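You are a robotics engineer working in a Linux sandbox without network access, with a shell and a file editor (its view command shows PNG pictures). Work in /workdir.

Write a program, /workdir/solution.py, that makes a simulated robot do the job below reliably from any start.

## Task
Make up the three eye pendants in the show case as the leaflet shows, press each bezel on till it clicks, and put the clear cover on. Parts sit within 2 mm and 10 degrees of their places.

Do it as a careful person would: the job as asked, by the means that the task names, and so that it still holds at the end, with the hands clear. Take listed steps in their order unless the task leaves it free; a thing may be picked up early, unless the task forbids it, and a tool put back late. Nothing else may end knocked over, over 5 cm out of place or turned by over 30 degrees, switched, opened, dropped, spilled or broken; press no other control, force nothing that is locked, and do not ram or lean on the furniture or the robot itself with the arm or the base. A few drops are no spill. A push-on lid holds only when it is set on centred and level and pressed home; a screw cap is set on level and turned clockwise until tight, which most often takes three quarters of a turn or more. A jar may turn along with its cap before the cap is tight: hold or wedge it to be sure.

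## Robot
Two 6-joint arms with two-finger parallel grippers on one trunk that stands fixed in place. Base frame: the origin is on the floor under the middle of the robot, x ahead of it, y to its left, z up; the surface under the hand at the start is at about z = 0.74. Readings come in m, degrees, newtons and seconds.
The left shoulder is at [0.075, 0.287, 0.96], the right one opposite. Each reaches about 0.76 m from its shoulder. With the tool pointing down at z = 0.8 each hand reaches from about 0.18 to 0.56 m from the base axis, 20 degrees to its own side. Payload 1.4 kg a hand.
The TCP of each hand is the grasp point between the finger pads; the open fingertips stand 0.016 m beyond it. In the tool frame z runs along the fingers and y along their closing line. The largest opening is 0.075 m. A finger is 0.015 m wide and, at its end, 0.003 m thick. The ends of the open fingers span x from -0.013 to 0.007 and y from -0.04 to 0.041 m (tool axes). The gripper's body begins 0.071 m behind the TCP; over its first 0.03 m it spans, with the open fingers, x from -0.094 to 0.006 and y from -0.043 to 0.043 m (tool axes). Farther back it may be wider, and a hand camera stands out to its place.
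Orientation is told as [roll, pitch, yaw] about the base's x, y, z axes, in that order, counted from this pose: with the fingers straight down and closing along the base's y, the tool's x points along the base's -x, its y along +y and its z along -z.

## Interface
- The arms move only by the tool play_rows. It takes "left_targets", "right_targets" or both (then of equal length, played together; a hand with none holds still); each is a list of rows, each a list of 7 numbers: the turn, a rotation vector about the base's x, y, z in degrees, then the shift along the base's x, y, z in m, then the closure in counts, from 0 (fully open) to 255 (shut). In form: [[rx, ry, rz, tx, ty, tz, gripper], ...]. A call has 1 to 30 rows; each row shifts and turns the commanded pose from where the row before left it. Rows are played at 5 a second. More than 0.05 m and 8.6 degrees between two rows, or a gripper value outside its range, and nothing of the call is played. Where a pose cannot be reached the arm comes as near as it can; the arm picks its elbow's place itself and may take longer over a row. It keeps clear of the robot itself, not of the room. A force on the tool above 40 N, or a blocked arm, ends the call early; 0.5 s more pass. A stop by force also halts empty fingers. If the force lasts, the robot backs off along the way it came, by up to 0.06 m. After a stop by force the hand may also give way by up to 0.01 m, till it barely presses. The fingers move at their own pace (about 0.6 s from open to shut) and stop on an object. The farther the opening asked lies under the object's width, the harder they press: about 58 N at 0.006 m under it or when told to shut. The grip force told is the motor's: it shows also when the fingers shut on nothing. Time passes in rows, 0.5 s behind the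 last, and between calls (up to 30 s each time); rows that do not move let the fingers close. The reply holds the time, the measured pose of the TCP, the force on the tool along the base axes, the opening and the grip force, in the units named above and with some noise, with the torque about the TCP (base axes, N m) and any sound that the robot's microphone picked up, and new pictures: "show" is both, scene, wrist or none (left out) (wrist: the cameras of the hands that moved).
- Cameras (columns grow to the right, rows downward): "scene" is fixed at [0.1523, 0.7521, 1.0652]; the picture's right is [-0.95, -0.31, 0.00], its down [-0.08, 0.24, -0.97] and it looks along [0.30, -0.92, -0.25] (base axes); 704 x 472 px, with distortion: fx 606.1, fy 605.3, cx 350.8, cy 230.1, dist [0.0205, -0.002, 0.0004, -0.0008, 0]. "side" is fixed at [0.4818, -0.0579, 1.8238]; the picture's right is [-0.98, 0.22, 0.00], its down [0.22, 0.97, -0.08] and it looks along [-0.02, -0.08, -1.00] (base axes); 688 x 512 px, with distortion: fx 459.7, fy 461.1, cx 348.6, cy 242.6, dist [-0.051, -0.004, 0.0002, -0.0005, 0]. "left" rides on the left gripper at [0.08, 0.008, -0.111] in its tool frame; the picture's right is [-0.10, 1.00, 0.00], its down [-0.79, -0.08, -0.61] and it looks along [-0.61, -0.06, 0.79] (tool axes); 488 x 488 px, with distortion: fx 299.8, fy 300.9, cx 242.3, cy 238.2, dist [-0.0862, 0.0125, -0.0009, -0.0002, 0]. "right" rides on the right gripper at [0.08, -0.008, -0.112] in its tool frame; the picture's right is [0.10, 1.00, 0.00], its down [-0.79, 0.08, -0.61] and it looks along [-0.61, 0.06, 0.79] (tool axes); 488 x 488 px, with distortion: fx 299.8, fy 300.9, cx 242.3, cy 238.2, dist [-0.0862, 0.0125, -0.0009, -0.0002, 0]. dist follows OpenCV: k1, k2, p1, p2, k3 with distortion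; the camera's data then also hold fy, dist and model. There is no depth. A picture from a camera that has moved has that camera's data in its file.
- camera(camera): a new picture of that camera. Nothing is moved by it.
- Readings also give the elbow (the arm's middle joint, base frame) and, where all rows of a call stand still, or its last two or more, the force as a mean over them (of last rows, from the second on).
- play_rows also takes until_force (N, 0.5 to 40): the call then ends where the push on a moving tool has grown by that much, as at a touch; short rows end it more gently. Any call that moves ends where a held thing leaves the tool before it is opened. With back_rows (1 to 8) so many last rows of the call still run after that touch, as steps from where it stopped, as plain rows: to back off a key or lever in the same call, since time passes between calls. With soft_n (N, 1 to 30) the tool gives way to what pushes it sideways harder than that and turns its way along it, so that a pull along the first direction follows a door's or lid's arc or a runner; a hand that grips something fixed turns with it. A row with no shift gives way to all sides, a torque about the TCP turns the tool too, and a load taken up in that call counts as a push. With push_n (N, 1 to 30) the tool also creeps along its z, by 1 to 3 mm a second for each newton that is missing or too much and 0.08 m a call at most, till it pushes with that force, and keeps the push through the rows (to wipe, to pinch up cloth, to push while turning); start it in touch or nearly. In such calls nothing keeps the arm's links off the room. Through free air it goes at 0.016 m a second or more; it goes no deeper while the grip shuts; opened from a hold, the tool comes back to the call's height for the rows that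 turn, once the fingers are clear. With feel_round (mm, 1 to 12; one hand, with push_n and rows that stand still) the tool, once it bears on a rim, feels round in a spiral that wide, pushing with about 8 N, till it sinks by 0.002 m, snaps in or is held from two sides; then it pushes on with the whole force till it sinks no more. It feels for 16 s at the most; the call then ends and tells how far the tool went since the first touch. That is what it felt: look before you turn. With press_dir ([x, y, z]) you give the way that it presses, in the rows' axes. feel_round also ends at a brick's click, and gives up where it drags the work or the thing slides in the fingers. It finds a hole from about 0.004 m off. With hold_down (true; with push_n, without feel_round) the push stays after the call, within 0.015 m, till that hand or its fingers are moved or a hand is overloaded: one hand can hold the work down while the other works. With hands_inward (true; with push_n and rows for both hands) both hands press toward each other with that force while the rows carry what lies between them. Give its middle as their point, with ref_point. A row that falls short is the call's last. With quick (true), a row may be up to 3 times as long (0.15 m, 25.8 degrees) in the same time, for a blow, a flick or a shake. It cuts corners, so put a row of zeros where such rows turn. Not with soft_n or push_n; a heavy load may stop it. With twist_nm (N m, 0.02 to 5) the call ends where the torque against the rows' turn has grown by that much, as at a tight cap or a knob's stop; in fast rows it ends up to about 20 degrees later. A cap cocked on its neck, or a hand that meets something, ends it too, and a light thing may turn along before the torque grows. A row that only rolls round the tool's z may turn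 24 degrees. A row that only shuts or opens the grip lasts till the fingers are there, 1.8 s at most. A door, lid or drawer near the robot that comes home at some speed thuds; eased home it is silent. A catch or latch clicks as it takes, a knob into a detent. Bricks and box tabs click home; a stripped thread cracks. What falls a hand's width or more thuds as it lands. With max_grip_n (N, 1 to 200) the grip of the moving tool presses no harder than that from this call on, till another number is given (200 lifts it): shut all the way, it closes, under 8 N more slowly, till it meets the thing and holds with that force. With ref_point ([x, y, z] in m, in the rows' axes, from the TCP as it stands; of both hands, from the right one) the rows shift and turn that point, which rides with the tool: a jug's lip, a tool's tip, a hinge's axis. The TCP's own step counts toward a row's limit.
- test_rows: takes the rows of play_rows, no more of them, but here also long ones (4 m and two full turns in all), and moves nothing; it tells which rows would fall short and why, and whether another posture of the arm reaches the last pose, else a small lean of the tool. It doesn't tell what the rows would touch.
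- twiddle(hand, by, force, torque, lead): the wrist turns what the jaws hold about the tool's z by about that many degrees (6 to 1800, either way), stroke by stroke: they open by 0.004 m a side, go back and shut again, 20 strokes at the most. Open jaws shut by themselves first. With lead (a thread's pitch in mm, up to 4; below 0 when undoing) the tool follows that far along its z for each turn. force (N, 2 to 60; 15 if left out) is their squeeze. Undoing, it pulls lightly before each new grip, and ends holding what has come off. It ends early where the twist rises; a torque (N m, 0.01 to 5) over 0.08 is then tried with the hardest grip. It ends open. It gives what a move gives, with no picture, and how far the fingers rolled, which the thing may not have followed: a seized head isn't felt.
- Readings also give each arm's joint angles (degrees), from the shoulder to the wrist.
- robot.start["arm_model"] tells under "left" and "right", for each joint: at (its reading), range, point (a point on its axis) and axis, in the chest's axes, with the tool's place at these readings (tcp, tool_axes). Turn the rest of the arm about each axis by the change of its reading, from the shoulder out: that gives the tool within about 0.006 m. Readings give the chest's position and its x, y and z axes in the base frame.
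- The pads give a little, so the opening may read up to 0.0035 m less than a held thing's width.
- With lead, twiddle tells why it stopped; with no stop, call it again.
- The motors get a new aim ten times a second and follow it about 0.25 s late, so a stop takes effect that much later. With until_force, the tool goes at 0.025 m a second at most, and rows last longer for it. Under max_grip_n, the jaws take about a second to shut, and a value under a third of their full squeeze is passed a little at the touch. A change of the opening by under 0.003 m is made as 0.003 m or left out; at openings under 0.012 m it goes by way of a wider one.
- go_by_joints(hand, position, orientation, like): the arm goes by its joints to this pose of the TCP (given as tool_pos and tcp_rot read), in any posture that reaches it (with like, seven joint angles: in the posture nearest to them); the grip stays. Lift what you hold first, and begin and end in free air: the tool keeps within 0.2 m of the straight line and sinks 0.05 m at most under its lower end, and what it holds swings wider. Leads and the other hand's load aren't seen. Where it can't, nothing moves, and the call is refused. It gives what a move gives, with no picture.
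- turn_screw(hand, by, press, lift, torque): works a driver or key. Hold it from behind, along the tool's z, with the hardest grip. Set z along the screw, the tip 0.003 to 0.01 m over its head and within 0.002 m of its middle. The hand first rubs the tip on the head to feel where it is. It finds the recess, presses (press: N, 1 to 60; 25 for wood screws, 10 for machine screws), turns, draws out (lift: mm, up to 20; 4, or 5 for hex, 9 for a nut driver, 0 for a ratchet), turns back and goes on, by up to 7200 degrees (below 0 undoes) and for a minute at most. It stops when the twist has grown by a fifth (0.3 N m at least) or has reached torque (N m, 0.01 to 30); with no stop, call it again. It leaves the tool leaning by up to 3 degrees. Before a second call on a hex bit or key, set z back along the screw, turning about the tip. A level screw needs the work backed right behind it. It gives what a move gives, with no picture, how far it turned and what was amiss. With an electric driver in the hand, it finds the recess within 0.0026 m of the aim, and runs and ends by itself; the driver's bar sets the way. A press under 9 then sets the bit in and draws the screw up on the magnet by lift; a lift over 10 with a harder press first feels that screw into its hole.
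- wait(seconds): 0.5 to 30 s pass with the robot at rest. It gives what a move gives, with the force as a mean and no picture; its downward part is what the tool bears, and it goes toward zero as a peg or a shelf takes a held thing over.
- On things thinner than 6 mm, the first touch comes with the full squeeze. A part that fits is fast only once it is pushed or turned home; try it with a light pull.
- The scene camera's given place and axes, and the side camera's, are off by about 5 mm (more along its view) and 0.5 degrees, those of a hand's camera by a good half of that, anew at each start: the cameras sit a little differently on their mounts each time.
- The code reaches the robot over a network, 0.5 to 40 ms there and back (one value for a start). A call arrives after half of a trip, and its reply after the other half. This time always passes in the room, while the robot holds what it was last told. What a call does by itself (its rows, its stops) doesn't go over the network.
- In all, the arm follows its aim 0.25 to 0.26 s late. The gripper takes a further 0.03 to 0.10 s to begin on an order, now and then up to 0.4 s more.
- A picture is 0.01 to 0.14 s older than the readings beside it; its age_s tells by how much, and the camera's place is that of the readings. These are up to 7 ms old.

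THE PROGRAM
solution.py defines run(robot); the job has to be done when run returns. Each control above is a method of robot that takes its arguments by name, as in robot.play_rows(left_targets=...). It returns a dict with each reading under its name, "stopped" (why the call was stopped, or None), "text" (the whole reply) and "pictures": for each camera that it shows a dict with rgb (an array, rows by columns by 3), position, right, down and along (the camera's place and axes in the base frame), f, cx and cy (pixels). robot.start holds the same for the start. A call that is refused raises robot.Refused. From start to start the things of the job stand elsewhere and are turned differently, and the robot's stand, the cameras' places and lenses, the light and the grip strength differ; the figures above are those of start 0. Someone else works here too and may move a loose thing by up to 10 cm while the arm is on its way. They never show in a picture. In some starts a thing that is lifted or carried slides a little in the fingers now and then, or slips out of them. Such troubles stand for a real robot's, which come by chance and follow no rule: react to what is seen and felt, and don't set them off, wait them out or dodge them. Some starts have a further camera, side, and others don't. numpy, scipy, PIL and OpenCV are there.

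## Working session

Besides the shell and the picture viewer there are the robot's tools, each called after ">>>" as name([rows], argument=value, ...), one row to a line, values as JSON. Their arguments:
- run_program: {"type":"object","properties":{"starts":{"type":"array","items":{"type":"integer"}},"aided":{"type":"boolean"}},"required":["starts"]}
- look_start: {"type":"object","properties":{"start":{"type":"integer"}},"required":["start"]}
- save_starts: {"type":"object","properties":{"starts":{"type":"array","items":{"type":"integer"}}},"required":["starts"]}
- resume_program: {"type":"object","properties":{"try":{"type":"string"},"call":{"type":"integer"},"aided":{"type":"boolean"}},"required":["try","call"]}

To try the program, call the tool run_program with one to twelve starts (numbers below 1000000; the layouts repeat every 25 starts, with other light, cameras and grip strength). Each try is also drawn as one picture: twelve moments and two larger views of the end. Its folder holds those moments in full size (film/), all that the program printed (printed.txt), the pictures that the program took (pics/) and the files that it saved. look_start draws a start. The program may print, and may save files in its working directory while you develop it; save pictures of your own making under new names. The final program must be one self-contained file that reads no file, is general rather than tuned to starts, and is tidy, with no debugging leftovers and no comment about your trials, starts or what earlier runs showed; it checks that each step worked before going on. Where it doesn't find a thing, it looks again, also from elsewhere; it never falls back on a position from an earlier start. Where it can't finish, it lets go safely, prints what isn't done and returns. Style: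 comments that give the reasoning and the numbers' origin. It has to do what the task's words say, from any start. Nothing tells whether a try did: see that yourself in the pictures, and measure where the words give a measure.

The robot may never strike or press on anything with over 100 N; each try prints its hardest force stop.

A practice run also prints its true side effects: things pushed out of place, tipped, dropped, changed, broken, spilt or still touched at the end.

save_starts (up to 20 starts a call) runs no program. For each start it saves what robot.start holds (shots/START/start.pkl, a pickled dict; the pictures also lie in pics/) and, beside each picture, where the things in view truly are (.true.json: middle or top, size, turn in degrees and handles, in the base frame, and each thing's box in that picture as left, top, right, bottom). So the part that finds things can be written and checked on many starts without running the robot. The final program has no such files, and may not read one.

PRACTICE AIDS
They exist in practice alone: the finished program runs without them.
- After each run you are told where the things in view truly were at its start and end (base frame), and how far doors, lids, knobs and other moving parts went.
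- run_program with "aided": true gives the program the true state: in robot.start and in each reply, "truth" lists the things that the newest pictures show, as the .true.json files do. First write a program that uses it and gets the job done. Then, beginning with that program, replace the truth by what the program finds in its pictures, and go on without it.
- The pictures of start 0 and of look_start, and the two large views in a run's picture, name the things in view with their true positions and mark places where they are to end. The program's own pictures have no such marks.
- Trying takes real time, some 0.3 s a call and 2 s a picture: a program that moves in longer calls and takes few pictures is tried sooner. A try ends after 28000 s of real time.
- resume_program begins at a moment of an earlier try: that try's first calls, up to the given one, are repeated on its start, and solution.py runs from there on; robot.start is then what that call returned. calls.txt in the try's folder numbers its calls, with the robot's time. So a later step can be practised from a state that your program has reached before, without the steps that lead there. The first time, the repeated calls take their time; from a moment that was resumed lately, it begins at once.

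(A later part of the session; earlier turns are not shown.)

```bash
cd /workdir; cat src/g_job.py
```

```text
# ---------------------------------------------------------------- the job

# The leaflet: with the rings' gaps away from the reader, from left to right.
LEAFLET = {"back": ("gold", "silver", "black"), "eye": ("green", "blue", "orange"),
           "bezel": ("gold", "silver", "black")}
# Height of a held part's underside when it, or the fingers beside it, come to rest over its place.
LANDING = {"back": RING_TOP, "eye": 34.5 * MM, "bezel": 33 * MM, "cover": PAD_TOP}
# How far off a part may land: well within what was seen to slip into place once it is let go.
LEEWAY = {"back": 1.3 * MM, "eye": 1.0 * MM, "bezel": 1.8 * MM, "cover": 1.5 * MM}
# Postures (bearing, reach, height, lean) from which one hand camera sees its half of the table.
SWEEP = [(2, 0.30, 0.97, 0), (2, 0.46, 0.96, 12), (2, 0.54, 0.94, 28),
         (26, 0.54, 0.94, 28), (30, 0.46, 0.96, 12), (34, 0.31, 0.97, -8)]


def lifted(pose, height):
    return frame(origin=height * Z) @ pose


class Job:
    def __init__(self, robot):
        self.robot = robot
        self.arms = [Arm(robot, name) for name in ("left", "right")]
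        self.rig = Rig(robot, self.arms)
        self.parts = [Part(kind, colour, seat) for kind, colours in LEAFLET.items()
                      for colour, seat in zip(colours, SEATS)] + [Part("cover", "gold")]
        self.planner = Planner(self.rig, self.arms, self.parts)
        self.arm = self.arms[0]     # the arm at work; the other is parked
        self.in_hand = None         # the part in its jaws
        self.held = None            # that part's pose in the tool's frame
        self.trying = None          # (arm, point, yaw, lean) of the grip under way
        self.refuted = []           # (part, place) where a close look did not bear a sighting out
        self.sweeps = 0
        self.case_known = False
        self.clicked = set()        # the bezels that have snapped on

    # -------- looking

    def use(self, arm):
        if self.arm is not arm:
            self.arm.park()
        self.arm = arm

    def look(self):
        view = View(self.rig, self.arm, self.robot.camera(camera=self.arm.name)["pictures"][self.arm.name])
        dbg(rig=self.rig.state.copy(), contents=list(self.rig.contents))  #DBG
        self.planner.see(view)
        return view

    def look_at(self, point, **options):
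        self.arm.travel(view_posture(self.rig, self.arm, point, **options))
        return self.look()

    def nearest_arm(self, point):
        """The arm for a look at this point; the busy one, unless the other is much nearer."""
        return min(self.arms, key=lambda arm: max(0.5, norm((point - SHOULDER * [1, arm.side, 1])[:2]))
                   - 0.03 * (arm is self.arm))

    def sweep(self):
        """Pictures of the whole table, each time from somewhere else."""
        turn_by, views = (0, 14, 7)[self.sweeps % 3], []
        self.sweeps += 1
        for arm in sorted(self.arms, key=lambda arm: arm is not self.arm):
            self.use(arm)
            arm.grip(WIDEST)
            for bearing, reach, height, lean in SWEEP:
                arm.travel(arm.posture((bearing + turn_by) * DEG, reach, height, lean * DEG))
                views.append(self.look())
        return views

    def find_case(self, views=None):
        for _ in range(3):
            found = spot_case(views or self.sweep())
            if found:
                self.rig.put_case(found[1].pose)
                learn_case(*found)
                self.case_known = True
                return
            views = None
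        raise Lost("the show case is nowhere to be seen")

    def see_case(self, point=(0, 0, PAD_TOP), **options):
        """A close view of this point of the case, and the case's pose as that view has it."""
        for retry in range(4):
            if not self.case_known:
                self.find_case()
            place = carry(self.rig.case, point)
            view = self.look_at(place, **options)
            fit = follow_case(view)
            if fit and norm(carry(self.rig.case, point) - place) < 0.025:
                return view, view.pose @ fit.seen
            if not fit:
                self.case_known = bool(follow_case(self.look_at(place, clearance=0.17)))
                options["clearance"] = 0.1 + 0.02 * retry
        raise Trouble("the show case does not show clearly")

    def survey(self):
        """Learn the arms' errors from their fingertips and from the case, and find the parts."""
        for arm in self.arms:
            arm.park()
        views = self.sweep()
        for arm in self.arms:
            find_fingertips(self.rig, arm, [view for view in views if view.arm is arm])
        self.find_case(views)
        for arm in (self.arm, *(arm for arm in self.arms if arm is not self.arm)):
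            self.use(arm)
            # The first look is from high up, as the arm may be centimetres off till then.
            self.see_case(clearance=0.14)
            for swing in (-50 * DEG, 50 * DEG):
                self.see_case(swing=swing, lean=20 * DEG)
            self.see_case()
        # Where no wall shows, there is room at least as far as the right camera sees the table.
        clear, wall = max(wall_foot(view) for view in views if view.arm.side < 0)
        self.arms[1].lane[0] = (wall if clear > 0.3 else -0.6) + 0.012
        dbg(" wall", clear, wall)  #DBG
        # The first map was drawn with the errors still in it.
        self.planner.bare[:] = False
        for view in views:
            self.planner.see(view)
        self.identify(views)
        return True

    def identify(self, views):
        """Give each loose part its best sighting. One that falls on a better one of another part counts less."""
        loose = [part for part in self.parts if not part.seated]
        found = sorted(([score, part, pose] for view in views for part in loose for score, pose in sightings(view, part)
                        if not any(other is part and norm((pose[:3, 3] - place)[:2]) < 0.025
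                                   for other, place in self.refuted)), key=lambda entry: entry[0])
        for part in loose:
            part.pose, part.perched = None, False
        while found and found[-1][0] > 0.22:
            score, part, part.pose = found.pop()
            dbg(" found", part.name, score, part.pose[:3, 3] * 1e3)  #DBG
            found = sorted(([score * (0.6 if norm((pose - part.pose)[:2, 3]) < 0.025 else 1), other, pose]
                            for score, other, pose in found if other is not part), key=lambda entry: entry[0])

    def locate(self, part):
        """Take a close look at a loose part. If it is not where it was, look round for it."""
        for _ in range(4):
            if part.pose is None:
                self.identify(self.sweep())
                self.refuted = self.refuted[-3:]
                continue
            self.use(self.nearest_arm(part.pose[:3, 3]))
            self.arm.grip(WIDEST)
            for swing in (0, 45 * DEG, -45 * DEG):
                place = part.grip_point
                view = self.look_at(place, swing=swing)
                seen = sorted(sightings(view, part), key=lambda entry: -entry[0])[:2]
                before = part.pose
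                if any(score > 0.2 and examine(view, part, pose) for score, pose in seen):
                    if norm((part.grip_point - place)[:2]) < 0.05:
                        self.planner.see(view, part)
                        return
                else:
                    part.pose, part.perched = before, False
                    if swing and not seen:
                        break
            self.refuted.append((part, part.pose[:3, 3]))
            part.pose = None
        raise Lost(f"the {part.name} is nowhere to be seen")

    # -------- handling

    def miss(self, goal, points, q=None):
        """How far these points of the tool are from where they are in the goal pose (base axes)."""
        return carry(self.rig.tool(self.arm, q), points) - carry(goal, points)

    def aim(self, goal, leeway, points=TIP[None], gap=9 * MM):
        """Stop where the shoulder joint alone will bring the tool down on the goal; gives the height left.

        Friction scatters the end of each move by 1 to 2 mm, so it is repeated till it comes out well:
        with the wrist alone where that will do, as each joint that moves adds to the scatter.
        """
        arm = self.arm
        q = self.rig.joints(arm, goal)
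        q[1] -= gap / arm.lever(q)
        arm.follow(np.linspace(arm.q, q, 5)[1:])
        how = "first"  #DBG
        for retry in range(7):
            height = self.miss(goal, points)[:, 2].mean()
            down = arm.q + np.eye(6)[1] * height / arm.lever(arm.q)
            off = self.miss(goal, points, down)
            dbg("    aim", retry, off[:, :2].ravel() * 1e3, height * 1e3, how)  #DBG
            if norm(off[:, :2], axis=1).max() < leeway * (1 + 0.1 * retry) or retry == 6:
                return height
            twist = twist_of(self.rig.tool(arm, down) @ inv(goal))[2]
            effect = jacobian(arm.side, down, points.mean(0))[2:, [1, 3, 4, 5]]
            shoulder, *wrist = np.linalg.lstsq(effect, -np.r_[twist, off.mean(0)], rcond=None)[0]
            if np.abs(wrist).max() < 1.2 * DEG and -4 * MM < height + shoulder * arm.lever(q) - gap < 7 * MM:
                # So small a turn would be lost in the friction, unless the joints take a run at it.
                near = arm.q + np.r_[0, 0, 0, wrist]
                arm.follow([near + share * np.array([0, 0, 0, -1.2, 1, 1]) * DEG for share in (1, 0.5, 0)], learn=0.35)
                how = "wrist"  #DBG
            else:
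                arm.follow([arm.raised(q, 0.012), arm.raised(q, 0.006), q], learn=0.35)
                how = "all"  #DBG

    def track(self, part, reach):
        """Look again at a part below the hand."""
        view = self.look()
        fit = fit_part(view, part, part.pose, square(reach, 1.2 * MM))
        dbg("   track", fit.share, fit.lug, (fit.pose - part.pose)[:3, 3] * 1e3, part=part.name, pose=fit.pose, stage="track")  #DBG
        if fit.share < (0.35 if part.perched else 0.5):
            raise Trouble(f"the {part.name} is not where it was")
        part.pose = fit.pose
        return view

    def straddle(self, part, yaw, lean):
        """Bring the open fingers down on either side of the part.

        Only a picture taken down there tells truly where the part is between them.
        """
        arm = self.arm
        arm.grip(2 * part.radius + ROOM)
        arm.travel(self.rig.joints(arm, lifted(grip_pose(yaw, lean, part.grip_point), 0.04)))
        self.track(part, 0.02)
        for retry in range(4):
            if retry:
                arm.rise(0.018)
            gap = self.aim(grip_pose(yaw, lean, part.grip_point), 2 * MM, gap=14 * MM)
            if part.perched:
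                arm.sink(gap)
            else:
                arm.land(gap)
            view = self.track(part, 0.009)
            if not part.perched and arm.tip_height() - part.grip_point[2] > 2.5 * MM:
                arm.land(7 * MM)        # a shoulder joint that sticks can pass for a touch
                view = self.track(part, 0.009)
            above = arm.tip_height() - part.grip_point[2]
            if not part.perched and abs(above) > 4.5 * MM and not retry:
                continue
            if not part.perched and abs(above) <= 4.5 * MM:
                # Fingertips and part stand on the same surface. That tells the part's distance better than its
                # apparent size does, unless the line of sight is flat.
                ray = carry(part.pose, part.height * Z) - view.pose[:3, 3]
                trust = 1 / (1 + (0.3 * norm(ray) / ray[2]) ** 2)
                part.pose = along_sight(view, part.pose, part.pose[2, 3] + trust * above, part.height - 4 * MM)
            off = turn(Z, -yaw) @ self.miss(grip_pose(yaw, lean, part.grip_point), TIP)
            dbg("   straddle", off * 1e3, above * 1e3, (arm.tip_height() - TABLE) * 1e3, arm.force)  #DBG
            if above > (4 if part.perched else 4.5) * MM and retry:
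                raise Trouble(f"a finger has landed on something beside the {part.name}")
            part.perched |= above < -4.5 * MM
            if abs(off[0]) < (2.5 if part.kind == "eye" else 3.5) * MM and abs(off[1]) < 4 * MM and -6 * MM < off[2] < 4 * MM:
                return
        raise Trouble(f"the fingers do not come down round the {part.name}")

    def holds(self, part):
        """Whether the jaws are shut on this part. A tilted one may be caught short of its full width."""
        short = WIDTH[part.kind] - self.arm.opening
        return self.arm.closure == 255 and -1.5 * MM < short < (5.5 if part.perched else 1.5) * MM

    def pick(self, part, yaw, lean):
        arm, rig = self.arm, self.rig
        self.trying = arm, part.grip_point, yaw, lean
        self.straddle(part, yaw, lean)
        held = inv(rig.tool(arm)) @ part.pose
        if not part.perched:
            rig.touch(arm, TABLE + part.grip_height)
        arm.grip(0, 40 if part.kind == "cover" else 25)
        dbg("   gripped", arm.opening * 1e3, arm.squeeze)  #DBG
        if not self.holds(part):
            raise Trouble(f"the jaws shut to {arm.opening / MM:.0f} mm, which is not the {part.name}")
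        held[:3, 3] -= carry(held, (part.height - 4 * MM) * Z)[1] * Y       # the jaws centre it
        self.in_hand, self.held = part, held
        arm.rise(0.04)
        if not part.perched:
            view, pose = self.look(), rig.tool(arm) @ held
            shifts = np.outer(np.arange(-2, 2.1, 0.5) * MM, pose[:3, :3].T @ level(yaw))
            fit = fit_part(view, part, pose, shifts, half=(8 if part.kind == "cover" else 15) * DEG)
            # The touch tells the distance of a small part better than its apparent size does.
            if part.kind != "cover":
                fit.pose = along_sight(view, fit.pose, pose[2, 3], part.height - 4 * MM)
            self.held = inv(rig.tool(arm)) @ fit.pose
            dbg("   in hand", fit.share, fit.lug, twist_of(inv(held) @ self.held) * np.repeat([1 / DEG, 1e3], 3), arm.opening * 1e3, part=part.name, pose=fit.pose, stage="held")  #DBG
            if fit.share < 0.45:
                raise Trouble(f"the {part.name} does not lie level in the jaws")
        if not self.holds(part):
            raise Trouble(f"the {part.name} has slipped")

    def holding_pose(self, yaw, lean, point):
        """The tool pose that has the held part's underside at this point."""
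        axes = hand_axes(yaw, lean)
        return frame(axes, point - axes @ self.held[:3, 3])

    def carry_to(self, part, goal):
        """Travel there with the part in hand, or with empty fingers if it is None."""
        self.arm.travel(self.rig.joints(self.arm, goal), TABLE + 0.075 + (part.grip_height if part else 0))
        if part and not self.holds(part):
            raise Trouble(f"the {part.name} has slipped")

    def let_go(self, part):
< truncated lines 292-305 >
...se

    def seat_pose(self, part, yaw, lean, case):
        """The tool pose, of about this yaw, that has the held part over its place in the case."""
        point = carry(case, (*part.home[:2, 3], LANDING[part.kind]))
        if part.kind in ("back", "cover"):
            facing = heading((self.holding_pose(yaw, lean, point) @ self.held)[:3, 0])
            yaw += wrap(heading(case[:3, 0]) - facing, np.pi if part.kind == "cover" else 2 * np.pi)
        goal = self.holding_pose(yaw, lean, point)
        if norm((self.rig.tool(self.arm, np.clip(self.rig.joints(self.arm, goal), LOWEST, HIGHEST)) - goal)[:3, 3]) > MM:
            raise Trouble(f"the {part.name}'s place is out of reach with this grip")
        return goal

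    def hover(self, goal_for, height, part=None):
        """Go to this height over a goal in the case, and give the goal as a picture from there has it.

        goal_for gives the tool's pose for a pose of the case; part is the part in hand, if any.
        """
        arm, rig = self.arm, self.rig
        for _ in range(3):
            goal = goal_for(rig.case)
            self.carry_to(part, lifted(goal, height))
            view = self.look()
            if part:
                self.see_held(view, part)
            rig.loosen_case(MM, 0.3 * DEG)
            fit = follow_case(view)
            if not fit:
                self.case_known = False
                raise Trouble("the case is not where it was")
            before, goal = goal, goal_for(view.pose @ fit.seen)
            if norm((goal - before)[:3, 3]) < 0.015:
                return goal
        raise Trouble("the case does not stay in one place")

    def see_held(self, view, part):
        """Make sure that the held part has not slid, and mask it in the view."""
        pose = self.rig.tool(self.arm) @ self.held
        still = Fit(view, any_colour(part.round_edges), pose, spread(DEG, 1e-3, 2 * MM, 2 * MM), (4, 2, 1.5))
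        if part.kind != "cover":
            still.pose = along_sight(view, still.pose, pose[2, 3], part.height - 4 * MM)
        dbg("   still", still.share, (inv(pose) @ still.pose)[:3, 3] * 1e3, self.arm.opening * 1e3, part=part.name, pose=pose, stage="still")  #DBG
        if norm((still.pose - pose)[:3, 3]) > 3 * MM or still.share < 0.3:
            raise Trouble(f"the {part.name} has slid in the jaws")
        shape = part.shape(9 * MM if part.kind == "back" else 0)
        view.hand |= view.covered([carry(inv(self.rig.mount(self.arm)) @ self.held, shape)], 2)

    def put_in(self, part, yaw, lean):
        """Set the held part down right over its place, and let it drop the last few millimetres."""
        arm, cover = self.arm, part.kind == "cover"
        self.trying = arm, carry(self.rig.case, part.home[:3, 3]), yaw, lean
        goal = self.hover(lambda case: self.seat_pose(part, yaw, lean, case), 0.04 if cover else 0.035, part)
        points = carry(self.held, np.outer([-1, 1], X) * COVER_HALF[0] * cover)
        # The cover's rim has to get past the pad's top; the other parts come to rest.
        beyond, highest = (5 * MM, -2.7 * MM) if cover else (2 * MM, 3.5 * MM)
        for retry in range(4):
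            if retry:
                arm.rise(0.016)
            gap = self.aim(goal, 0.7 * LEEWAY[part.kind], points, (14 if part.kind == "bezel" else 9) * MM)
            arm.sink(gap + beyond)
            if self.miss(goal, points)[:, 2].mean() > min(1.5 * MM, highest):
                arm.sink(4 * MM)
            off = self.miss(goal, points)
            dbg("   landed", off.ravel()[:6 if cover else 3] * 1e3, arm.force)  #DBG
            centred = norm(off[:, :2], axis=1).max() < LEEWAY[part.kind] * (1 + 0.2 * retry)
            if off[:, 2].mean() < highest and (centred or cover):
                if cover:
                    self.ease_down(lifted(goal, HOME["cover"] - LANDING["cover"]), points)
                self.let_go(part)
                return
        raise Trouble(f"the {part.name} does not come down in its place")

    def ease_down(self, goal, points):
        """The last bit of the cover's way. The shoulder alone would swing it against the pad."""
        q = self.rig.joints(self.arm, goal)
        for retry in range(4):
            self.arm.follow([self.arm.raised(q, 4 * MM), self.arm.raised(q, 2 * MM), q], learn=0)
            off = self.miss(goal, points)
            dbg("   eased", off.ravel() * 1e3)  #DBG
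            if norm(off[:, :2], axis=1).max() < (1.1 + 0.2 * retry) * MM:
                return
            q = self.arm.shifted(q, -0.5 * off.mean(0) * [1, 1, 0])

    def rest_on(self, part, point, opening, own=0):
        """Rest the fingertips on this point (in the case's frame) of a part in the case."""
        arm, yaw, lean = self.planner.touch(part, carry(self.rig.case, point), opening, self.arm, own)
        self.use(arm)
        self.trying = arm, carry(self.rig.case, point), yaw, lean
        arm.grip(opening)
        goal = self.hover(lambda case: grip_pose(yaw, lean, carry(case, point) + 2 * MM * level(yaw)), 0.035)
        arm.sink(self.aim(goal, 1.3 * MM, gap=12 * MM) + 4 * MM)
        dbg("   rests", self.miss(goal, TIP) * 1e3, arm.force, arm.name, yaw / DEG, lean / DEG)  #DBG

    def nudge(self, part, off):
        """A part that has caught on its seat's rim is slid toward the middle till it drops in."""
        way = -off / norm(off)
        # On an eye the fingertips bear on the dome's far side, where they cannot slip off ahead.
        beside = (off - way * (7 * MM if part.kind == "eye" else 0)) @ self.rig.case[:3, :3]
        self.rest_on(part, carry(part.home, part.height * Z) + beside, 31 * MM if part.kind == "bezel" else 0)
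        start = self.rig.tool(self.arm)
        for force in (1, 2, 3, 4):
            self.arm.push(force * way - 3 * Z, rows=2)
            dbg("   drag", force, self.miss(start, TIP) @ way * 1e3)  #DBG
            if self.miss(start, TIP) @ way > norm(off) + 3 * MM:
                break
        self.arm.push(0 * Z)
        self.arm.rise(0.03)

    def take_back(self, part, off):
        """Lift a part that lies badly out of the case, and put it on the table for a fresh start."""
        part.pose = frame(origin=off) @ self.rig.case @ part.home
        own = self.planner.grip_costs(part, heading(part.pose[:3, 0])) + (level(YAWS + np.pi / 2) @ off / MM)[:, None] ** 2
        # Beside a back or bezel the fingertips come to rest on the brass ring, and so do not grip it.
        height, opening = (HOME["cover"] + COVER_TOP, 32 * MM) if part.kind == "cover" else (RING_TOP, 46 * MM)
        self.rest_on(part, (*(inv(self.rig.case) @ part.pose)[:2, 3], height), opening, own)
        self.arm.grip(0, 25)
        dbg("   took", self.arm.opening * 1e3)  #DBG
        # A back may be caught by its collar, which is 4 mm narrower.
        short = WIDTH[part.kind] - self.arm.opening
        if not -2.5 * MM < short < (5.5 if part.kind == "back" else 1.1) * MM:
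            # Without its bezel a pendant is narrower: then the bezel has to be looked for.
            self.mark(part, part.kind != "bezel" or short < 0)
            raise Trouble(f"the jaws do not get hold of the {part.name} in the case")
        self.in_hand, self.held = part, inv(self.rig.tool(self.arm)) @ part.pose
        self.mark(part, False)
        self.arm.rise(0.04)
        self.set_aside(part)

    def set_aside(self, part):
        """Put the held part down on the nearest free spot."""
        tool, part.perched = self.rig.tool(self.arm), True
        yaw = heading(tool[:3, 1]) - np.pi / 2
        lean = np.arctan2(tool[:3, 2] @ level(yaw), -tool[2, 2])
        end_yaw, spot = self.planner.refuge(self.arm, part, lean, heading((tool @ self.held)[:3, 0]) - yaw)
        self.put_down(part, end_yaw, lean, spot)

    def draw_nearer(self, part):
        arm, goal, pull = self.planner.stretch(part)
        self.use(arm)
        arm.grip(0, 25)
        before = part.pose
        arm.travel(self.rig.joints(arm, lifted(goal, 0.035)))
        self.track(part, 0.02)
        goal = frame(origin=(part.pose - before)[:3, 3]) @ goal
        arm.land(self.aim(goal, 3 * MM, gap=16 * MM))
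        dbg("   hooked", self.miss(goal, TIP) * 1e3, arm.force)  #DBG
        # Aiming 6 mm under the touch makes the soft joints press with 2 to 3 N.
        arm.follow([arm.shifted(arm.q, pull * share - 6 * MM * Z) for share in np.linspace(0.1, 1, 10)], learn=0)
        part.pose = frame(origin=0.8 * pull) @ part.pose
        arm.rise(0.04)

    # -------- the steps; each gives True once its aim is reached, and else is called again

    def step_toward(self, part, seat):
        """One move of a part that has just been looked at. True if it was let go over its seat."""
        move = self.planner.move(part, seat)
        dbg(heights=np.uint8(self.planner.heights * 1e3), at=part.pose)  #DBG
        if move is None:
            self.draw_nearer(part)
            return False
        arm, yaw, lean, end_yaw, spot = move
        dbg("  move", part.name, arm.name, yaw / DEG, lean / DEG, end_yaw / DEG, spot, "perched" * bool(part.perched))  #DBG
        self.use(arm)
        self.pick(part, yaw, lean)
        if spot is None:
            self.put_in(part, end_yaw, lean)
        else:
            self.put_down(part, end_yaw, lean, spot)
        return spot is None

    def lay_flat(self, part):
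        """An eye that lies on something may hide or pin another part, so it is set aside first."""
        self.locate(part)
        if part.perched:
            self.step_toward(part, None)
            return False
        return True

    def fit_in(self, part):
        if not part.seated:
            if not self.case_known:
                self.see_case()
            self.locate(part)
            if not self.step_toward(part, self.rig.case @ frame(origin=(*part.home[:2, 3], LANDING[part.kind]))):
                return False
            self.mark(part, True)
        return self.settle(part) and (part.kind != "bezel" or self.press(part))

    def mark(self, part, seated):
        part.seated = seated
        self.rig.contents = [carry(other.home, other.shape(2 * MM)) for other in self.parts if other.seated]

    def settle(self, part):
        """See that a part which was let go over its seat lies right. False if it has to be put in anew."""
        for retry in range(5):
            self.trying = None
            self.arm.grip(WIDEST)
            badness, off = off_home(part, [self.see_case(carry(part.home, part.height * Z), swing=swing * DEG, lean=10 * DEG)
                                           for swing in np.array([-50, 50]) + (0, 20, -20)[retry % 3]])
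            dbg("  check", part.name, badness, None if off is None else off * 1e3, stage="check", part=part.name)  #DBG
            if badness < 1 + 0.1 * retry:
                return True
            if off is None and retry == 0:
                continue
            if off is None or retry == 4:
                break
            if part.kind == "cover" or part.kind != "eye" and (retry >= 2 or norm(off) < 1.5 * MM):
                self.take_back(part, off)
                return False
            self.nudge(part, off)
        # The click is a surer sign of a bezel than its looks.
        if part.kind == "bezel" and self.press(part, tries=1):
            return True
        self.mark(part, False)
        part.pose = self.rig.case @ part.home
        return False

    def press(self, part, tries=3):
        """Press on a bezel on both sides of the eye, harder and harder, till it snaps. False if it doesn't."""
        for retry in range(tries):
            if part in self.clicked:
                break
            # 31 mm puts the fingertips on the bezel's flat top, clear of the dome.
            before = sum(arm.snaps for arm in self.arms)
            try:
                self.rest_on(part, carry(part.home, part.height * Z), 31 * MM)
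                for force in range(4, 31, 3):
                    # A share away from the shoulder takes load off the wrist, whose motors are the softest.
                    self.arm.push(force * ((0.3, 0.45, 0.15)[retry] * level(self.arm.q[0]) - Z), rows=2)
                    if sum(arm.snaps for arm in self.arms) > before:
                        break
                dbg("   press", force, self.arm.force)  #DBG
            finally:
                if sum(arm.snaps for arm in self.arms) > before:
                    self.clicked.add(part)
            self.arm.push(0 * Z)
            self.arm.rise(0.03)
            if part not in self.clicked:
                self.planner.failures.append(self.trying)
        if part not in self.clicked and tries > 1:
            self.take_back(part, np.zeros(3))
        return part in self.clicked

    def recover(self):
        """After a trouble: put down what is still held, and get the hand clear."""
        arm, part = self.arm, self.in_hand
        if self.trying:
            self.planner.failures.append(self.trying)
        arm.push(0 * Z)
        if part and arm.opening > part.radius:
            self.set_aside(part)
        elif part:
            self.let_go(part)
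            part.pose[2, 3], part.perched = TABLE, False
        else:
            if arm.closure == 255 and arm.opening > 5 * MM:
                arm.grip(arm.opening + 8 * MM)
            arm.rise(0.03)

    def persist(self, step, *part):
        """Repeat a step till it is done, clearing up after each trouble."""
        patience, trouble = 12, None
        while patience > 0:
            try:
                if trouble:
                    self.recover()
                trouble = self.trying = None
                dbg(step.__name__, *[p.name for p in part])  #DBG
                if step(*part):
                    return
            except (Trouble, self.robot.Refused) as latest:
                dbg("TROUBLE", str(latest)[:200])  #DBG
                trouble = latest
            patience -= 6 if isinstance(trouble, Lost) else 1
        raise Trouble(trouble or f"the {part[0].name} does not go into its place")

    def withdraw(self):
        """Leave the hands empty and clear of the work."""
        for step in (self.recover, self.recover, self.arm.park):
            try:
                if step == self.arm.park or self.in_hand:
                    step()
            except (Trouble, self.robot.Refused) as trouble:
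                print(f"While clearing away, {trouble}.")


def run(robot):
    job = Job(robot)
    undone = list(job.parts)
    try:
        job.persist(job.survey)
        for part in job.parts:
            if part.kind == "eye":
                job.persist(job.lay_flat, part)
        while undone:
            job.persist(job.fit_in, undone[0])
            undone.pop(0)
        print("The three pendants are made up and the cover is on.")
    except Trouble as trouble:
        print(f"Stopped, because {trouble}. Not in place: {', '.join(part.name for part in undone)}.")
    job.withdraw()
```

```bash
cd /workdir; sed -n 288,308p src/g_job.py; cat src/e_parts.py
```

```text
        if part and not self.holds(part):
            raise Trouble(f"the {part.name} has slipped")

    def let_go(self, part):
        part.pose, self.in_hand = upright(self.rig.tool(self.arm) @ self.held), None
        self.arm.grip(2 * part.radius + 10 * MM)
        try:
            self.arm.rise(0.03)
        except Trouble:     # a part that drops as the jaws open is reported as a stop
            self.arm.rise(0.03)

    def put_down(self, part, yaw, lean, spot):
        self.trying = self.arm, spot, yaw, lean
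        goal = self.holding_pose(yaw, lean, spot)
        self.carry_to(part, lifted(goal, 0.03))
        self.arm.land(self.aim(goal, 5 * MM, gap=14 * MM))
        self.let_go(part)
        part.pose[2, 3], part.perched = TABLE, False

    def seat_pose(self, part, yaw, lean, case):
        """The tool pose, of about this yaw, that has the held part over its place in the case."""
# ---------------------------------------------------------------- the parts

# Profiles as circles (radius, height), measured in close pictures. The cover's is that of its knob.
DOME = [(17.5 * np.sin(a), 17.5 * np.cos(a) - 5.5) for a in np.linspace(59, 0, 10) * DEG]
BODY = {"back": np.array([(19.5, 0), (19.5, 4.7), (17.5, 7.3), (16.5, 8.5)]) * MM,
        "eye": np.array([(15, 0), *DOME]) * MM,
        "bezel": np.array([(20.5, 0), (20.5, 7.9), (19.5, 9.4)]) * MM,
        "cover": np.array([(7.7, 42), (7.7, 50.5), (6.8, 51.5)]) * MM}
PUPIL = np.array([(5.5, 12.1)]) * MM
HOLE = np.array([(14.1, 9.2), (18.6, 0)]) * MM
LUG, LUG_RADIUS = np.array([0, 24, 2.5]) * MM, 4.4 * MM
COVER_HALF, COVER_TOP = np.array([91, 37]) * MM, 34 * MM
# Height of each kind's underside when it is in its place in the case.
HOME = {"back": PAD_TOP, "eye": 32 * MM, "bezel": 31.5 * MM, "cover": 18 * MM}
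# What the shut jaws read on each kind.
WIDTH = {"back": 37.7 * MM, "eye": 28.9 * MM, "bezel": 39.7 * MM, "cover": 15.6 * MM}
# Weights of red, green and blue for something that rises from a thing of this kind to the table.
OFF_DARK, OFF_GOLD, OFF_SILVER, OFF_CLEAR = np.array(
    [(0.33, 0.33, 0.33), (-0.4, 0, 0.5), (-1.6, 0, 1.1), (4, -3, 0)])
# The same from a back to the red pad.
ONTO_RED = {"gold": (0.3, -1, 0), "silver": (0.3, -1, 0), "black": (1, 0, 0)}
ROUND = np.linspace(0, 2 * np.pi, 48, endpoint=False)


class Part:
    """A back, an eye, a bezel or the cover.

    Its frame is in the middle of its underside; a back's lug is at +y, the cover is long along x.
    """

    def __init__(self, kind, colour, seat=(0, 0)):
        self.kind, self.colour = kind, colour
        self.name = "cover" if kind == "cover" else f"{colour} {kind}"
        self.radius, self.height = BODY[kind].max(0)
        self.off = {"gold": OFF_GOLD, "silver": OFF_SILVER}.get(colour, OFF_DARK)
        self.home = frame(origin=(*seat[:2], HOME[kind]))       # in the case's frame
        # The fingertips rest on the table beside a part, but on top of the cover.
        self.grip_height = COVER_TOP if kind == "cover" else 0
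        self.pose = None            # in the base frame, while it is loose and its place is known
        self.perched = False        # it lies on or against something, not flat on the table
        self.seated = False

    @property
    def grip_point(self):
        return carry(self.pose, self.grip_height * Z)

    def shape(self, margin=0):
        """Points whose hull holds the part; for the cover, its knob."""
        return np.vstack([level(ROUND[::2]) * (radius + margin) + height * Z
                          for radius, height in BODY[self.kind][[0, 1, -2, -1]]])

    def round_edges(self, eye):
        """Edges for Fit. A silver wall mirrors the table, so there only the top's outline counts."""
        silver = self.colour == "silver"
        lines = [(BODY[self.kind][int(silver):], ROUND, 1, self.off)]
        if self.kind == "bezel":
            lines.append((HOLE[:1] if silver else HOLE, ROUND[::2], -1, -self.off))
        if self.kind == "eye":
            lines.append((PUPIL, ROUND[::2], 1, OFF_DARK))
        parts = [(*outline(circles, at, eye, side), np.tile(colour, (len(at), 1)))
                 for circles, at, side, colour in lines]
        return [np.vstack(column) for column in zip(*parts)]

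    def lug_edges(self, eye, colour=None):
        """A point that the back itself hides gets no weight."""
        angles = np.linspace(-15, 195, 16) * DEG
        points = LUG + LUG_RADIUS * level(angles)
        shown = np.all([norm((points + (eye - points) * (height - LUG[2]) / (eye[2] - LUG[2]))[:, :2], axis=1)
                        > radius + 1.5 * MM for radius, height in BODY["back"][1:]], axis=0)
        return points, level(angles + np.pi / 2), np.outer(shown + 1e-6, colour or self.off)

    def top_edges(self, eye):
        """The edges that show while it lies in the case: an eye's pupil, else the outline and a bezel's face."""
        if self.kind == "eye":
            return *outline(PUPIL, ROUND, eye, 1), np.tile(OFF_DARK, (len(ROUND), 1))
        points, lines, colours = self.round_edges(eye)
        if self.kind == "bezel":
            points[len(ROUND):] = level(ROUND[::2]) * HOLE[0, 0] + HOLE[0, 1] * Z
        return points, lines, colours * (self.kind == "cover")


def wall_edges(eye):
    """Each sheet of the cover tints what lies behind it green: so its top's rim and its walls' feet show."""
    points, lines, out = box_sides(COVER_HALF, (45, 18))
    facing = ((eye - points) * out).sum(1) > 0
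    foot = points - np.outer(~facing, 2 * MM * np.ones(3)) * out
    shown = facing | (np.abs(foot[:, :2]) < COVER_HALF - 6 * MM).any(1)
    signs = np.r_[np.ones(len(points)), np.where(facing, 1, -1)[shown]]
    return np.vstack([points + COVER_TOP * Z, foot[shown]]), np.vstack([lines, lines[shown]]), np.outer(signs, OFF_CLEAR)


def any_colour(edges):
    """The same edges for any background."""
    def plain(eye):
        points, lines, colours = edges(eye)
        return points, lines, 0 * colours
    return plain


def square(half, step):
    steps = np.arange(-round(half / step), round(half / step) + 1) * step
    return np.array([(x, y, 0) for x in steps for y in steps])


def search(view, edges, poses, shifts=np.zeros((1, 3))):
    """Of these poses and shifts (their own axes), the one at which the edges show best; and how well, up to 1."""
    best, camera = (-2, None), inv(view.pose)
    for pose in poses:
        seen = camera @ pose
        points, lines, colours = edges(inv(seen)[:3, 3])
        points = points + shifts[:, None]
        pixels = view.pixels(carry(seen, points))
        along = view.pixels(carry(seen, points + 1e-4 * lines)) - pixels
        normals = along[..., ::-1] * [-1, 1] / (norm(along, axis=-1)[..., None] + 1e-12)
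        change = view.sample(pixels + 1.2 * normals) - view.sample(pixels - 1.2 * normals)
        rise = (change * colours).sum(-1) if np.any(colours) else 0.5 * norm(change, axis=-1)
        scores = (np.tanh(rise / 0.15) * view.shows(pixels)).mean(1)
        if scores.max() > best[0]:
            best = scores.max(), pose @ frame(origin=shifts[scores.argmax()])
    return best[::-1]


def turned(pose, half, step):
    return pose @ frame(turn(Z, np.arange(-half, half + step / 2, step)))


def tilt_of(pose):
    return np.arccos(np.clip(pose[2, 2], -1, 1))


def upright(pose):
    return frame(turn(Z, heading(pose[:3, 0])), pose[:3, 3])


def along_sight(view, pose, height, above=0):
    """The pose moved to this height, so that its point that far above the origin stays on its pixel."""
    ray = pose[:3, 3] + above * Z - view.pose[:3, 3]
    return frame(origin=ray * (height - pose[2, 3]) / min(ray[2], -0.02)) @ pose


# ---------------------------------------------------------------- finding the parts

# Seen from above (radii): the middle of a part, the band that has its colour, and a band beside it.
BANDS = {"back": ((0, 9), (13, 18), (25, 30)), "bezel": ((0, 8), (15, 19), (25, 30)),
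         "eye": ((0, 3), (7, 12), (20, 25)), "cover": ((0, 3), (3, 6), (12, 17))}


def band_mean(image, band, step):
    size = int(band[1] * MM / step) + 1
    radius = norm(np.indices((2 * size + 1,) * 2) - size, axis=0) * step / MM
    kernel = np.float32((radius >= band[0]) & (radius <= band[1]))
    return cv2.filter2D(image, -1, kernel / kernel.sum())


def over_case(rig, pose):
    return (np.abs(carry(inv(rig.case), pose[:3, 3])[:2]) < BASE_HALF).all()


def colour_of(view, part):
    """Where the picture has the part's colour. On the case, all that is grey is silver."""
    if part.colour != "silver":
        return view.has[part.colour]
    top = box_corners(BASE_HALF - 4 * MM, BASE_TOP, BASE_TOP)
    return view.has["silver"] | view.has["grey"] & view.covered([carry(inv(view.pose) @ view.rig.case, top)], 0)


def sightings(view, part):
    """Where the view shows something like the part: (score up to 1, pose) for each place."""
    step, middle = 2 * MM, part.height - 4 * MM
    plane = frame(origin=(*view.pose[:2, 3], TABLE + middle))
    pixels = view.from_above(plane, (360, 360), step)
    seated = view.covered([carry(inv(view.pose) @ view.rig.case, shape) for shape in view.rig.contents], 0)
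    colour = view.share(pixels, colour_of(view, part) & ~seated)
    inside, top, beside = [band_mean(colour, band, step) for band in BANDS[part.kind]]
    if part.colour == "silver":
        # The table is grey, too, in a silver bezel's hole, but darker than the silver.
        bright = [band_mean(view.sample(pixels)[..., 0], band, step) for band in BANDS[part.kind][:2]]
        inside *= np.clip((bright[0] / np.maximum(bright[1], 0.01) - 0.8) / 0.15, 0, 1)
    match = top - beside - 0.5 * (inside if part.kind in ("eye", "bezel") else 1 - inside)
    table = band_mean(view.share(pixels, view.has["table"]), (26, 46), step)
    for _ in range(4):
        row, column = np.unravel_index(match.argmax(), match.shape)
        strength = match[row, column]
        if strength < 0.25:
            return
        match[max(row - 10, 0):row + 11, max(column - 10, 0):column + 11] = 0
        pose, edges = plane @ frame(origin=((row - 180) * step, (column - 180) * step, -middle)), part.round_edges
        on_case = along_sight(view, pose, TABLE + RING_TOP, middle)
        if over_case(view.rig, on_case) and part.kind != "cover":
            pose, edges = on_case, any_colour(edges)
        elif table[row, column] < 0.15:
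            continue        # a picture on a leaflet has no table round it
        pose, _ = search(view, edges, [pose], square(6 * MM, MM))
        fit = Fit(view, edges, pose, spread(DEG, 1e-3, 3 * MM, 2 * MM), (2, 1.5, 1.5))
        # An iris fades toward its rim, so it matches less well than an even colour.
        score, pose = min(1, strength / (0.5 if part.kind == "eye" else 0.9)) * fit.share, upright(fit.pose)
        if part.kind == "cover":
            pose, walls = search(view, wall_edges, turned(pose, 90 * DEG, 2 * DEG))
            score *= min(1, walls / 0.3)
        yield score * (0.8 if over_case(view.rig, pose) else 1) * min(1, 0.25 / norm(fit.seen[:3, 3])) ** 0.25, pose


def fit_perched(view, part, pose):
    """Fit a part that may lie tilted and raised."""
    tilts = [small((*tilt[:2], 0, 0, 0, 0)) for tilt in square(30 * DEG, 10 * DEG) if norm(tilt) < 35 * DEG]
    pivot = frame(origin=2.5 * MM * Z)
    poses = [along_sight(view, upright(pose), pose[2, 3] + up, 5 * MM) @ pivot @ tilt @ inv(pivot)
             for up in (0, 10 * MM) for tilt in tilts]
    edges = part.round_edges if part.kind == "eye" else any_colour(part.round_edges)
    pose, _ = search(view, edges, poses, square(5 * MM, MM))
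    return Fit(view, edges, pose, spread(8 * DEG, 1e-3, 4 * MM, 7 * MM), (3, 2, 1.5, 1.5))


def table_round(view, part, pose):
    """The share of a narrow band round the part that shows bare table."""
    seen = inv(view.pose) @ pose
    points, _ = outline(BODY[part.kind], ROUND, inv(seen)[:3, 3], 1)
    pixels = view.pixels(carry(seen, points + level(ROUND) * np.array([3, 5])[:, None, None] * MM))
    return view.share(pixels, view.has["table"] & ~view.has["silver"]).sum() / max(view.shows(pixels).sum(), 1)


def fit_walls(view, cover, pose, half):
    """Fit the whole cover, whose knob is known from this pose, and its heading to within half."""
    def edges(eye):
        return [np.vstack(pair) for pair in zip(cover.round_edges(eye), wall_edges(eye))]

    ray = carry(pose, cover.height * Z) - view.pose[:3, 3]
    shifts = square(MM, MM)[:, None] + np.outer(np.arange(-4, 5, 2) * MM, ray @ pose[:3, :3] / norm(ray))
    pose, _ = search(view, wall_edges, turned(pose, half, 0.7 * DEG), shifts.reshape(-1, 3))
    return Fit(view, edges, pose, spread(1.5 * DEG, 2 * DEG, 3 * MM, 3 * MM), (3, 2, 1.5))


def fit_part(view, part, pose, shifts, half=0):
    """Fit a part that lies as in this pose but for one of these shifts and a turn of up to half.

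    The fit's lug tells how clearly a back's lug shows.
    """
    edges = any_colour(part.round_edges) if part.kind != "eye" and part.perched else part.round_edges
    pose, _ = search(view, edges, [pose], shifts)
    fit = Fit(view, edges, pose, spread(4 * DEG if part.perched else DEG, 1e-3, 3 * MM, 3 * MM), (2.5, 1.5, 1.5))
    if part.kind == "cover" and half:
        fit = fit_walls(view, part, frame(pose[:3, :3], fit.pose[:3, 3] + (fit.pose - pose)[:3, 2] * part.height), half)
    fit.lug = 1
    if part.kind == "back":
        pose, fit.lug = search(view, part.lug_edges, turned(fit.pose, half or 8 * DEG, DEG))
        fit.pose = pose if fit.lug > 0.4 else fit.pose
    return fit


def examine(view, part, pose):
    """Take the part's pose, and whether it is perched, from a close view. False if it is something else."""
    part.perched = over_case(view.rig, pose)
    fit = fit_part(view, part, pose, square(4 * MM, MM), half=np.pi if part.kind == "back" else 8 * DEG)
    if part.kind == "eye" or part.perched and part.kind != "cover":
        free = fit_perched(view, part, pose)
        leaning = tilt_of(free.pose) > 10 * DEG and free.share > fit.share
        dbg("   perch", tilt_of(free.pose) / DEG, (free.pose[2, 3] - TABLE) * 1e3, free.share, fit.share, table_round(view, part, free.pose))  #DBG
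        if part.perched or leaning or table_round(view, part, free.pose) < 0.65:
            part.perched, fit.pose, fit.share = True, free.pose, free.share
    part.pose = fit.pose
    dbg("   examine", part.name, fit.share, fit.lug, part.pose[:3, 3] * 1e3, heading(part.pose[:3, 0]) / DEG, part=part.name, pose=part.pose, stage="examine")  #DBG
    if part.kind == "eye":
        pupil = carry(inv(view.pose) @ part.pose, level(ROUND) * 2.5 * MM + PUPIL[0, 1] * Z)
        if np.median(view.sample(view.pixels(pupil)[None])[..., 1]) > 0.25:
            return False
    return fit.share > (0.4 if part.perched or part.kind == "cover" else 0.55) and (fit.lug > 0.3 or part.perched)


# ---------------------------------------------------------------- checking a part in the case

def overhang(view, part, home):
    """How far a back or bezel is seen to reach over its ring on one side, or None if it is not there."""
    seen = inv(view.pose) @ home

    def hues(points):
        colours = view.sample(view.pixels(carry(seen, points)))
        return colours / (colours.sum(-1, keepdims=True) + 0.3)

    # Gold and silver differ little from brass, so the three colours are taken from this very picture.
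    steps = np.arange(-4, 7, 0.25) * MM
    rays = hues(outline(BODY[part.kind] * [1, 1.1], ROUND, inv(seen)[:3, 3], 1)[0] + level(ROUND) * steps[:, None, None])
    ring, pad = hues(np.array([level(ROUND) * radius + (height - part.home[2, 3]) * Z
                               for radius, height in ((23 * MM, RING_TOP), (27.5 * MM, PAD_TOP))]))
    known = np.array([np.median(some.reshape(-1, 3), 0) for some in (rays[steps < -1.5 * MM], ring, pad)])
    if norm(known[0] - known[2]) < 0.13:
        return None
    own = norm(rays[..., None, :] - known, axis=-1).argmin(-1) == 0
    # The median over 60 degrees takes off the lug.
    beyond = ndimage.median_filter(own[steps >= -MM].sum(0) * 0.25 * MM, 9, mode="wrap")
    beyond = ndimage.uniform_filter1d(beyond, 5, mode="wrap")
    way = home[:3, :3] @ (beyond @ level(ROUND))
    return way / (norm(way) + 1e-9) * (beyond.max() - np.median(beyond))


def top_shift(view, part, home):
    """How far the part's top is seen from its place, or None if it is not there."""
    pose, _ = search(view, part.top_edges, [home], square(10 * MM, 0.7 * MM))
    fit = Fit(view, part.top_edges, pose, spread(1e-3, 1e-3, 3 * MM, 0.01 * MM), (2, 1.5))
    dbg("   top", fit.share, _)  #DBG
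    return (fit.pose - home)[:3, 3] if fit.share > 0.3 else None


def off_home(part, looks):
    """How badly the part lies in the case (1 is the limit for one that is home) and its offset (base axes).

    looks are two (view, pose of the case) from different sides: in one alone, a part that lies too high
    and too near would seem to be in place. The offset is None if the part is not there at all.
    """
    system, shifts, askew = [], [], 0
    for view, case in looks:
        home = case @ part.home
        shift = (overhang if part.kind == "back" else top_shift)(view, part, home)
        if shift is None:
            return np.inf, None
        ray = carry(home, part.height * Z) - view.pose[:3, 3]
        system.append(np.c_[np.eye(2), -ray[:2] / ray[2]])
        shifts.append(shift[:2])
        if part.kind == "back":
            pose, clear = search(view, lambda eye: part.lug_edges(eye, ONTO_RED[part.colour]), turned(home, 30 * DEG, DEG))
            askew = max(askew, abs(heading((inv(home) @ pose)[:3, 0])) * (clear > 0.45))
    off = np.linalg.lstsq(np.vstack([*system, 0.1 * Z]), np.r_[np.ravel(shifts), 0], rcond=None)[0]
    size = norm(shifts, axis=1).mean() if part.kind == "back" else norm(off[:2]) + abs(off[2])
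    dbg("   off", size * 1e3, askew / DEG, off * 1e3, np.ravel(shifts) * 1e3, np.array(system)[..., 2].ravel())  #DBG
    # The limits lie between the sizes that parts show when they are home and when caught on their seat's rim.
    return max(size / ({"back": 1.7, "eye": 2.0}.get(part.kind, 3.5) * MM), askew / (7.5 * DEG)), off * [1, 1, 0]
```

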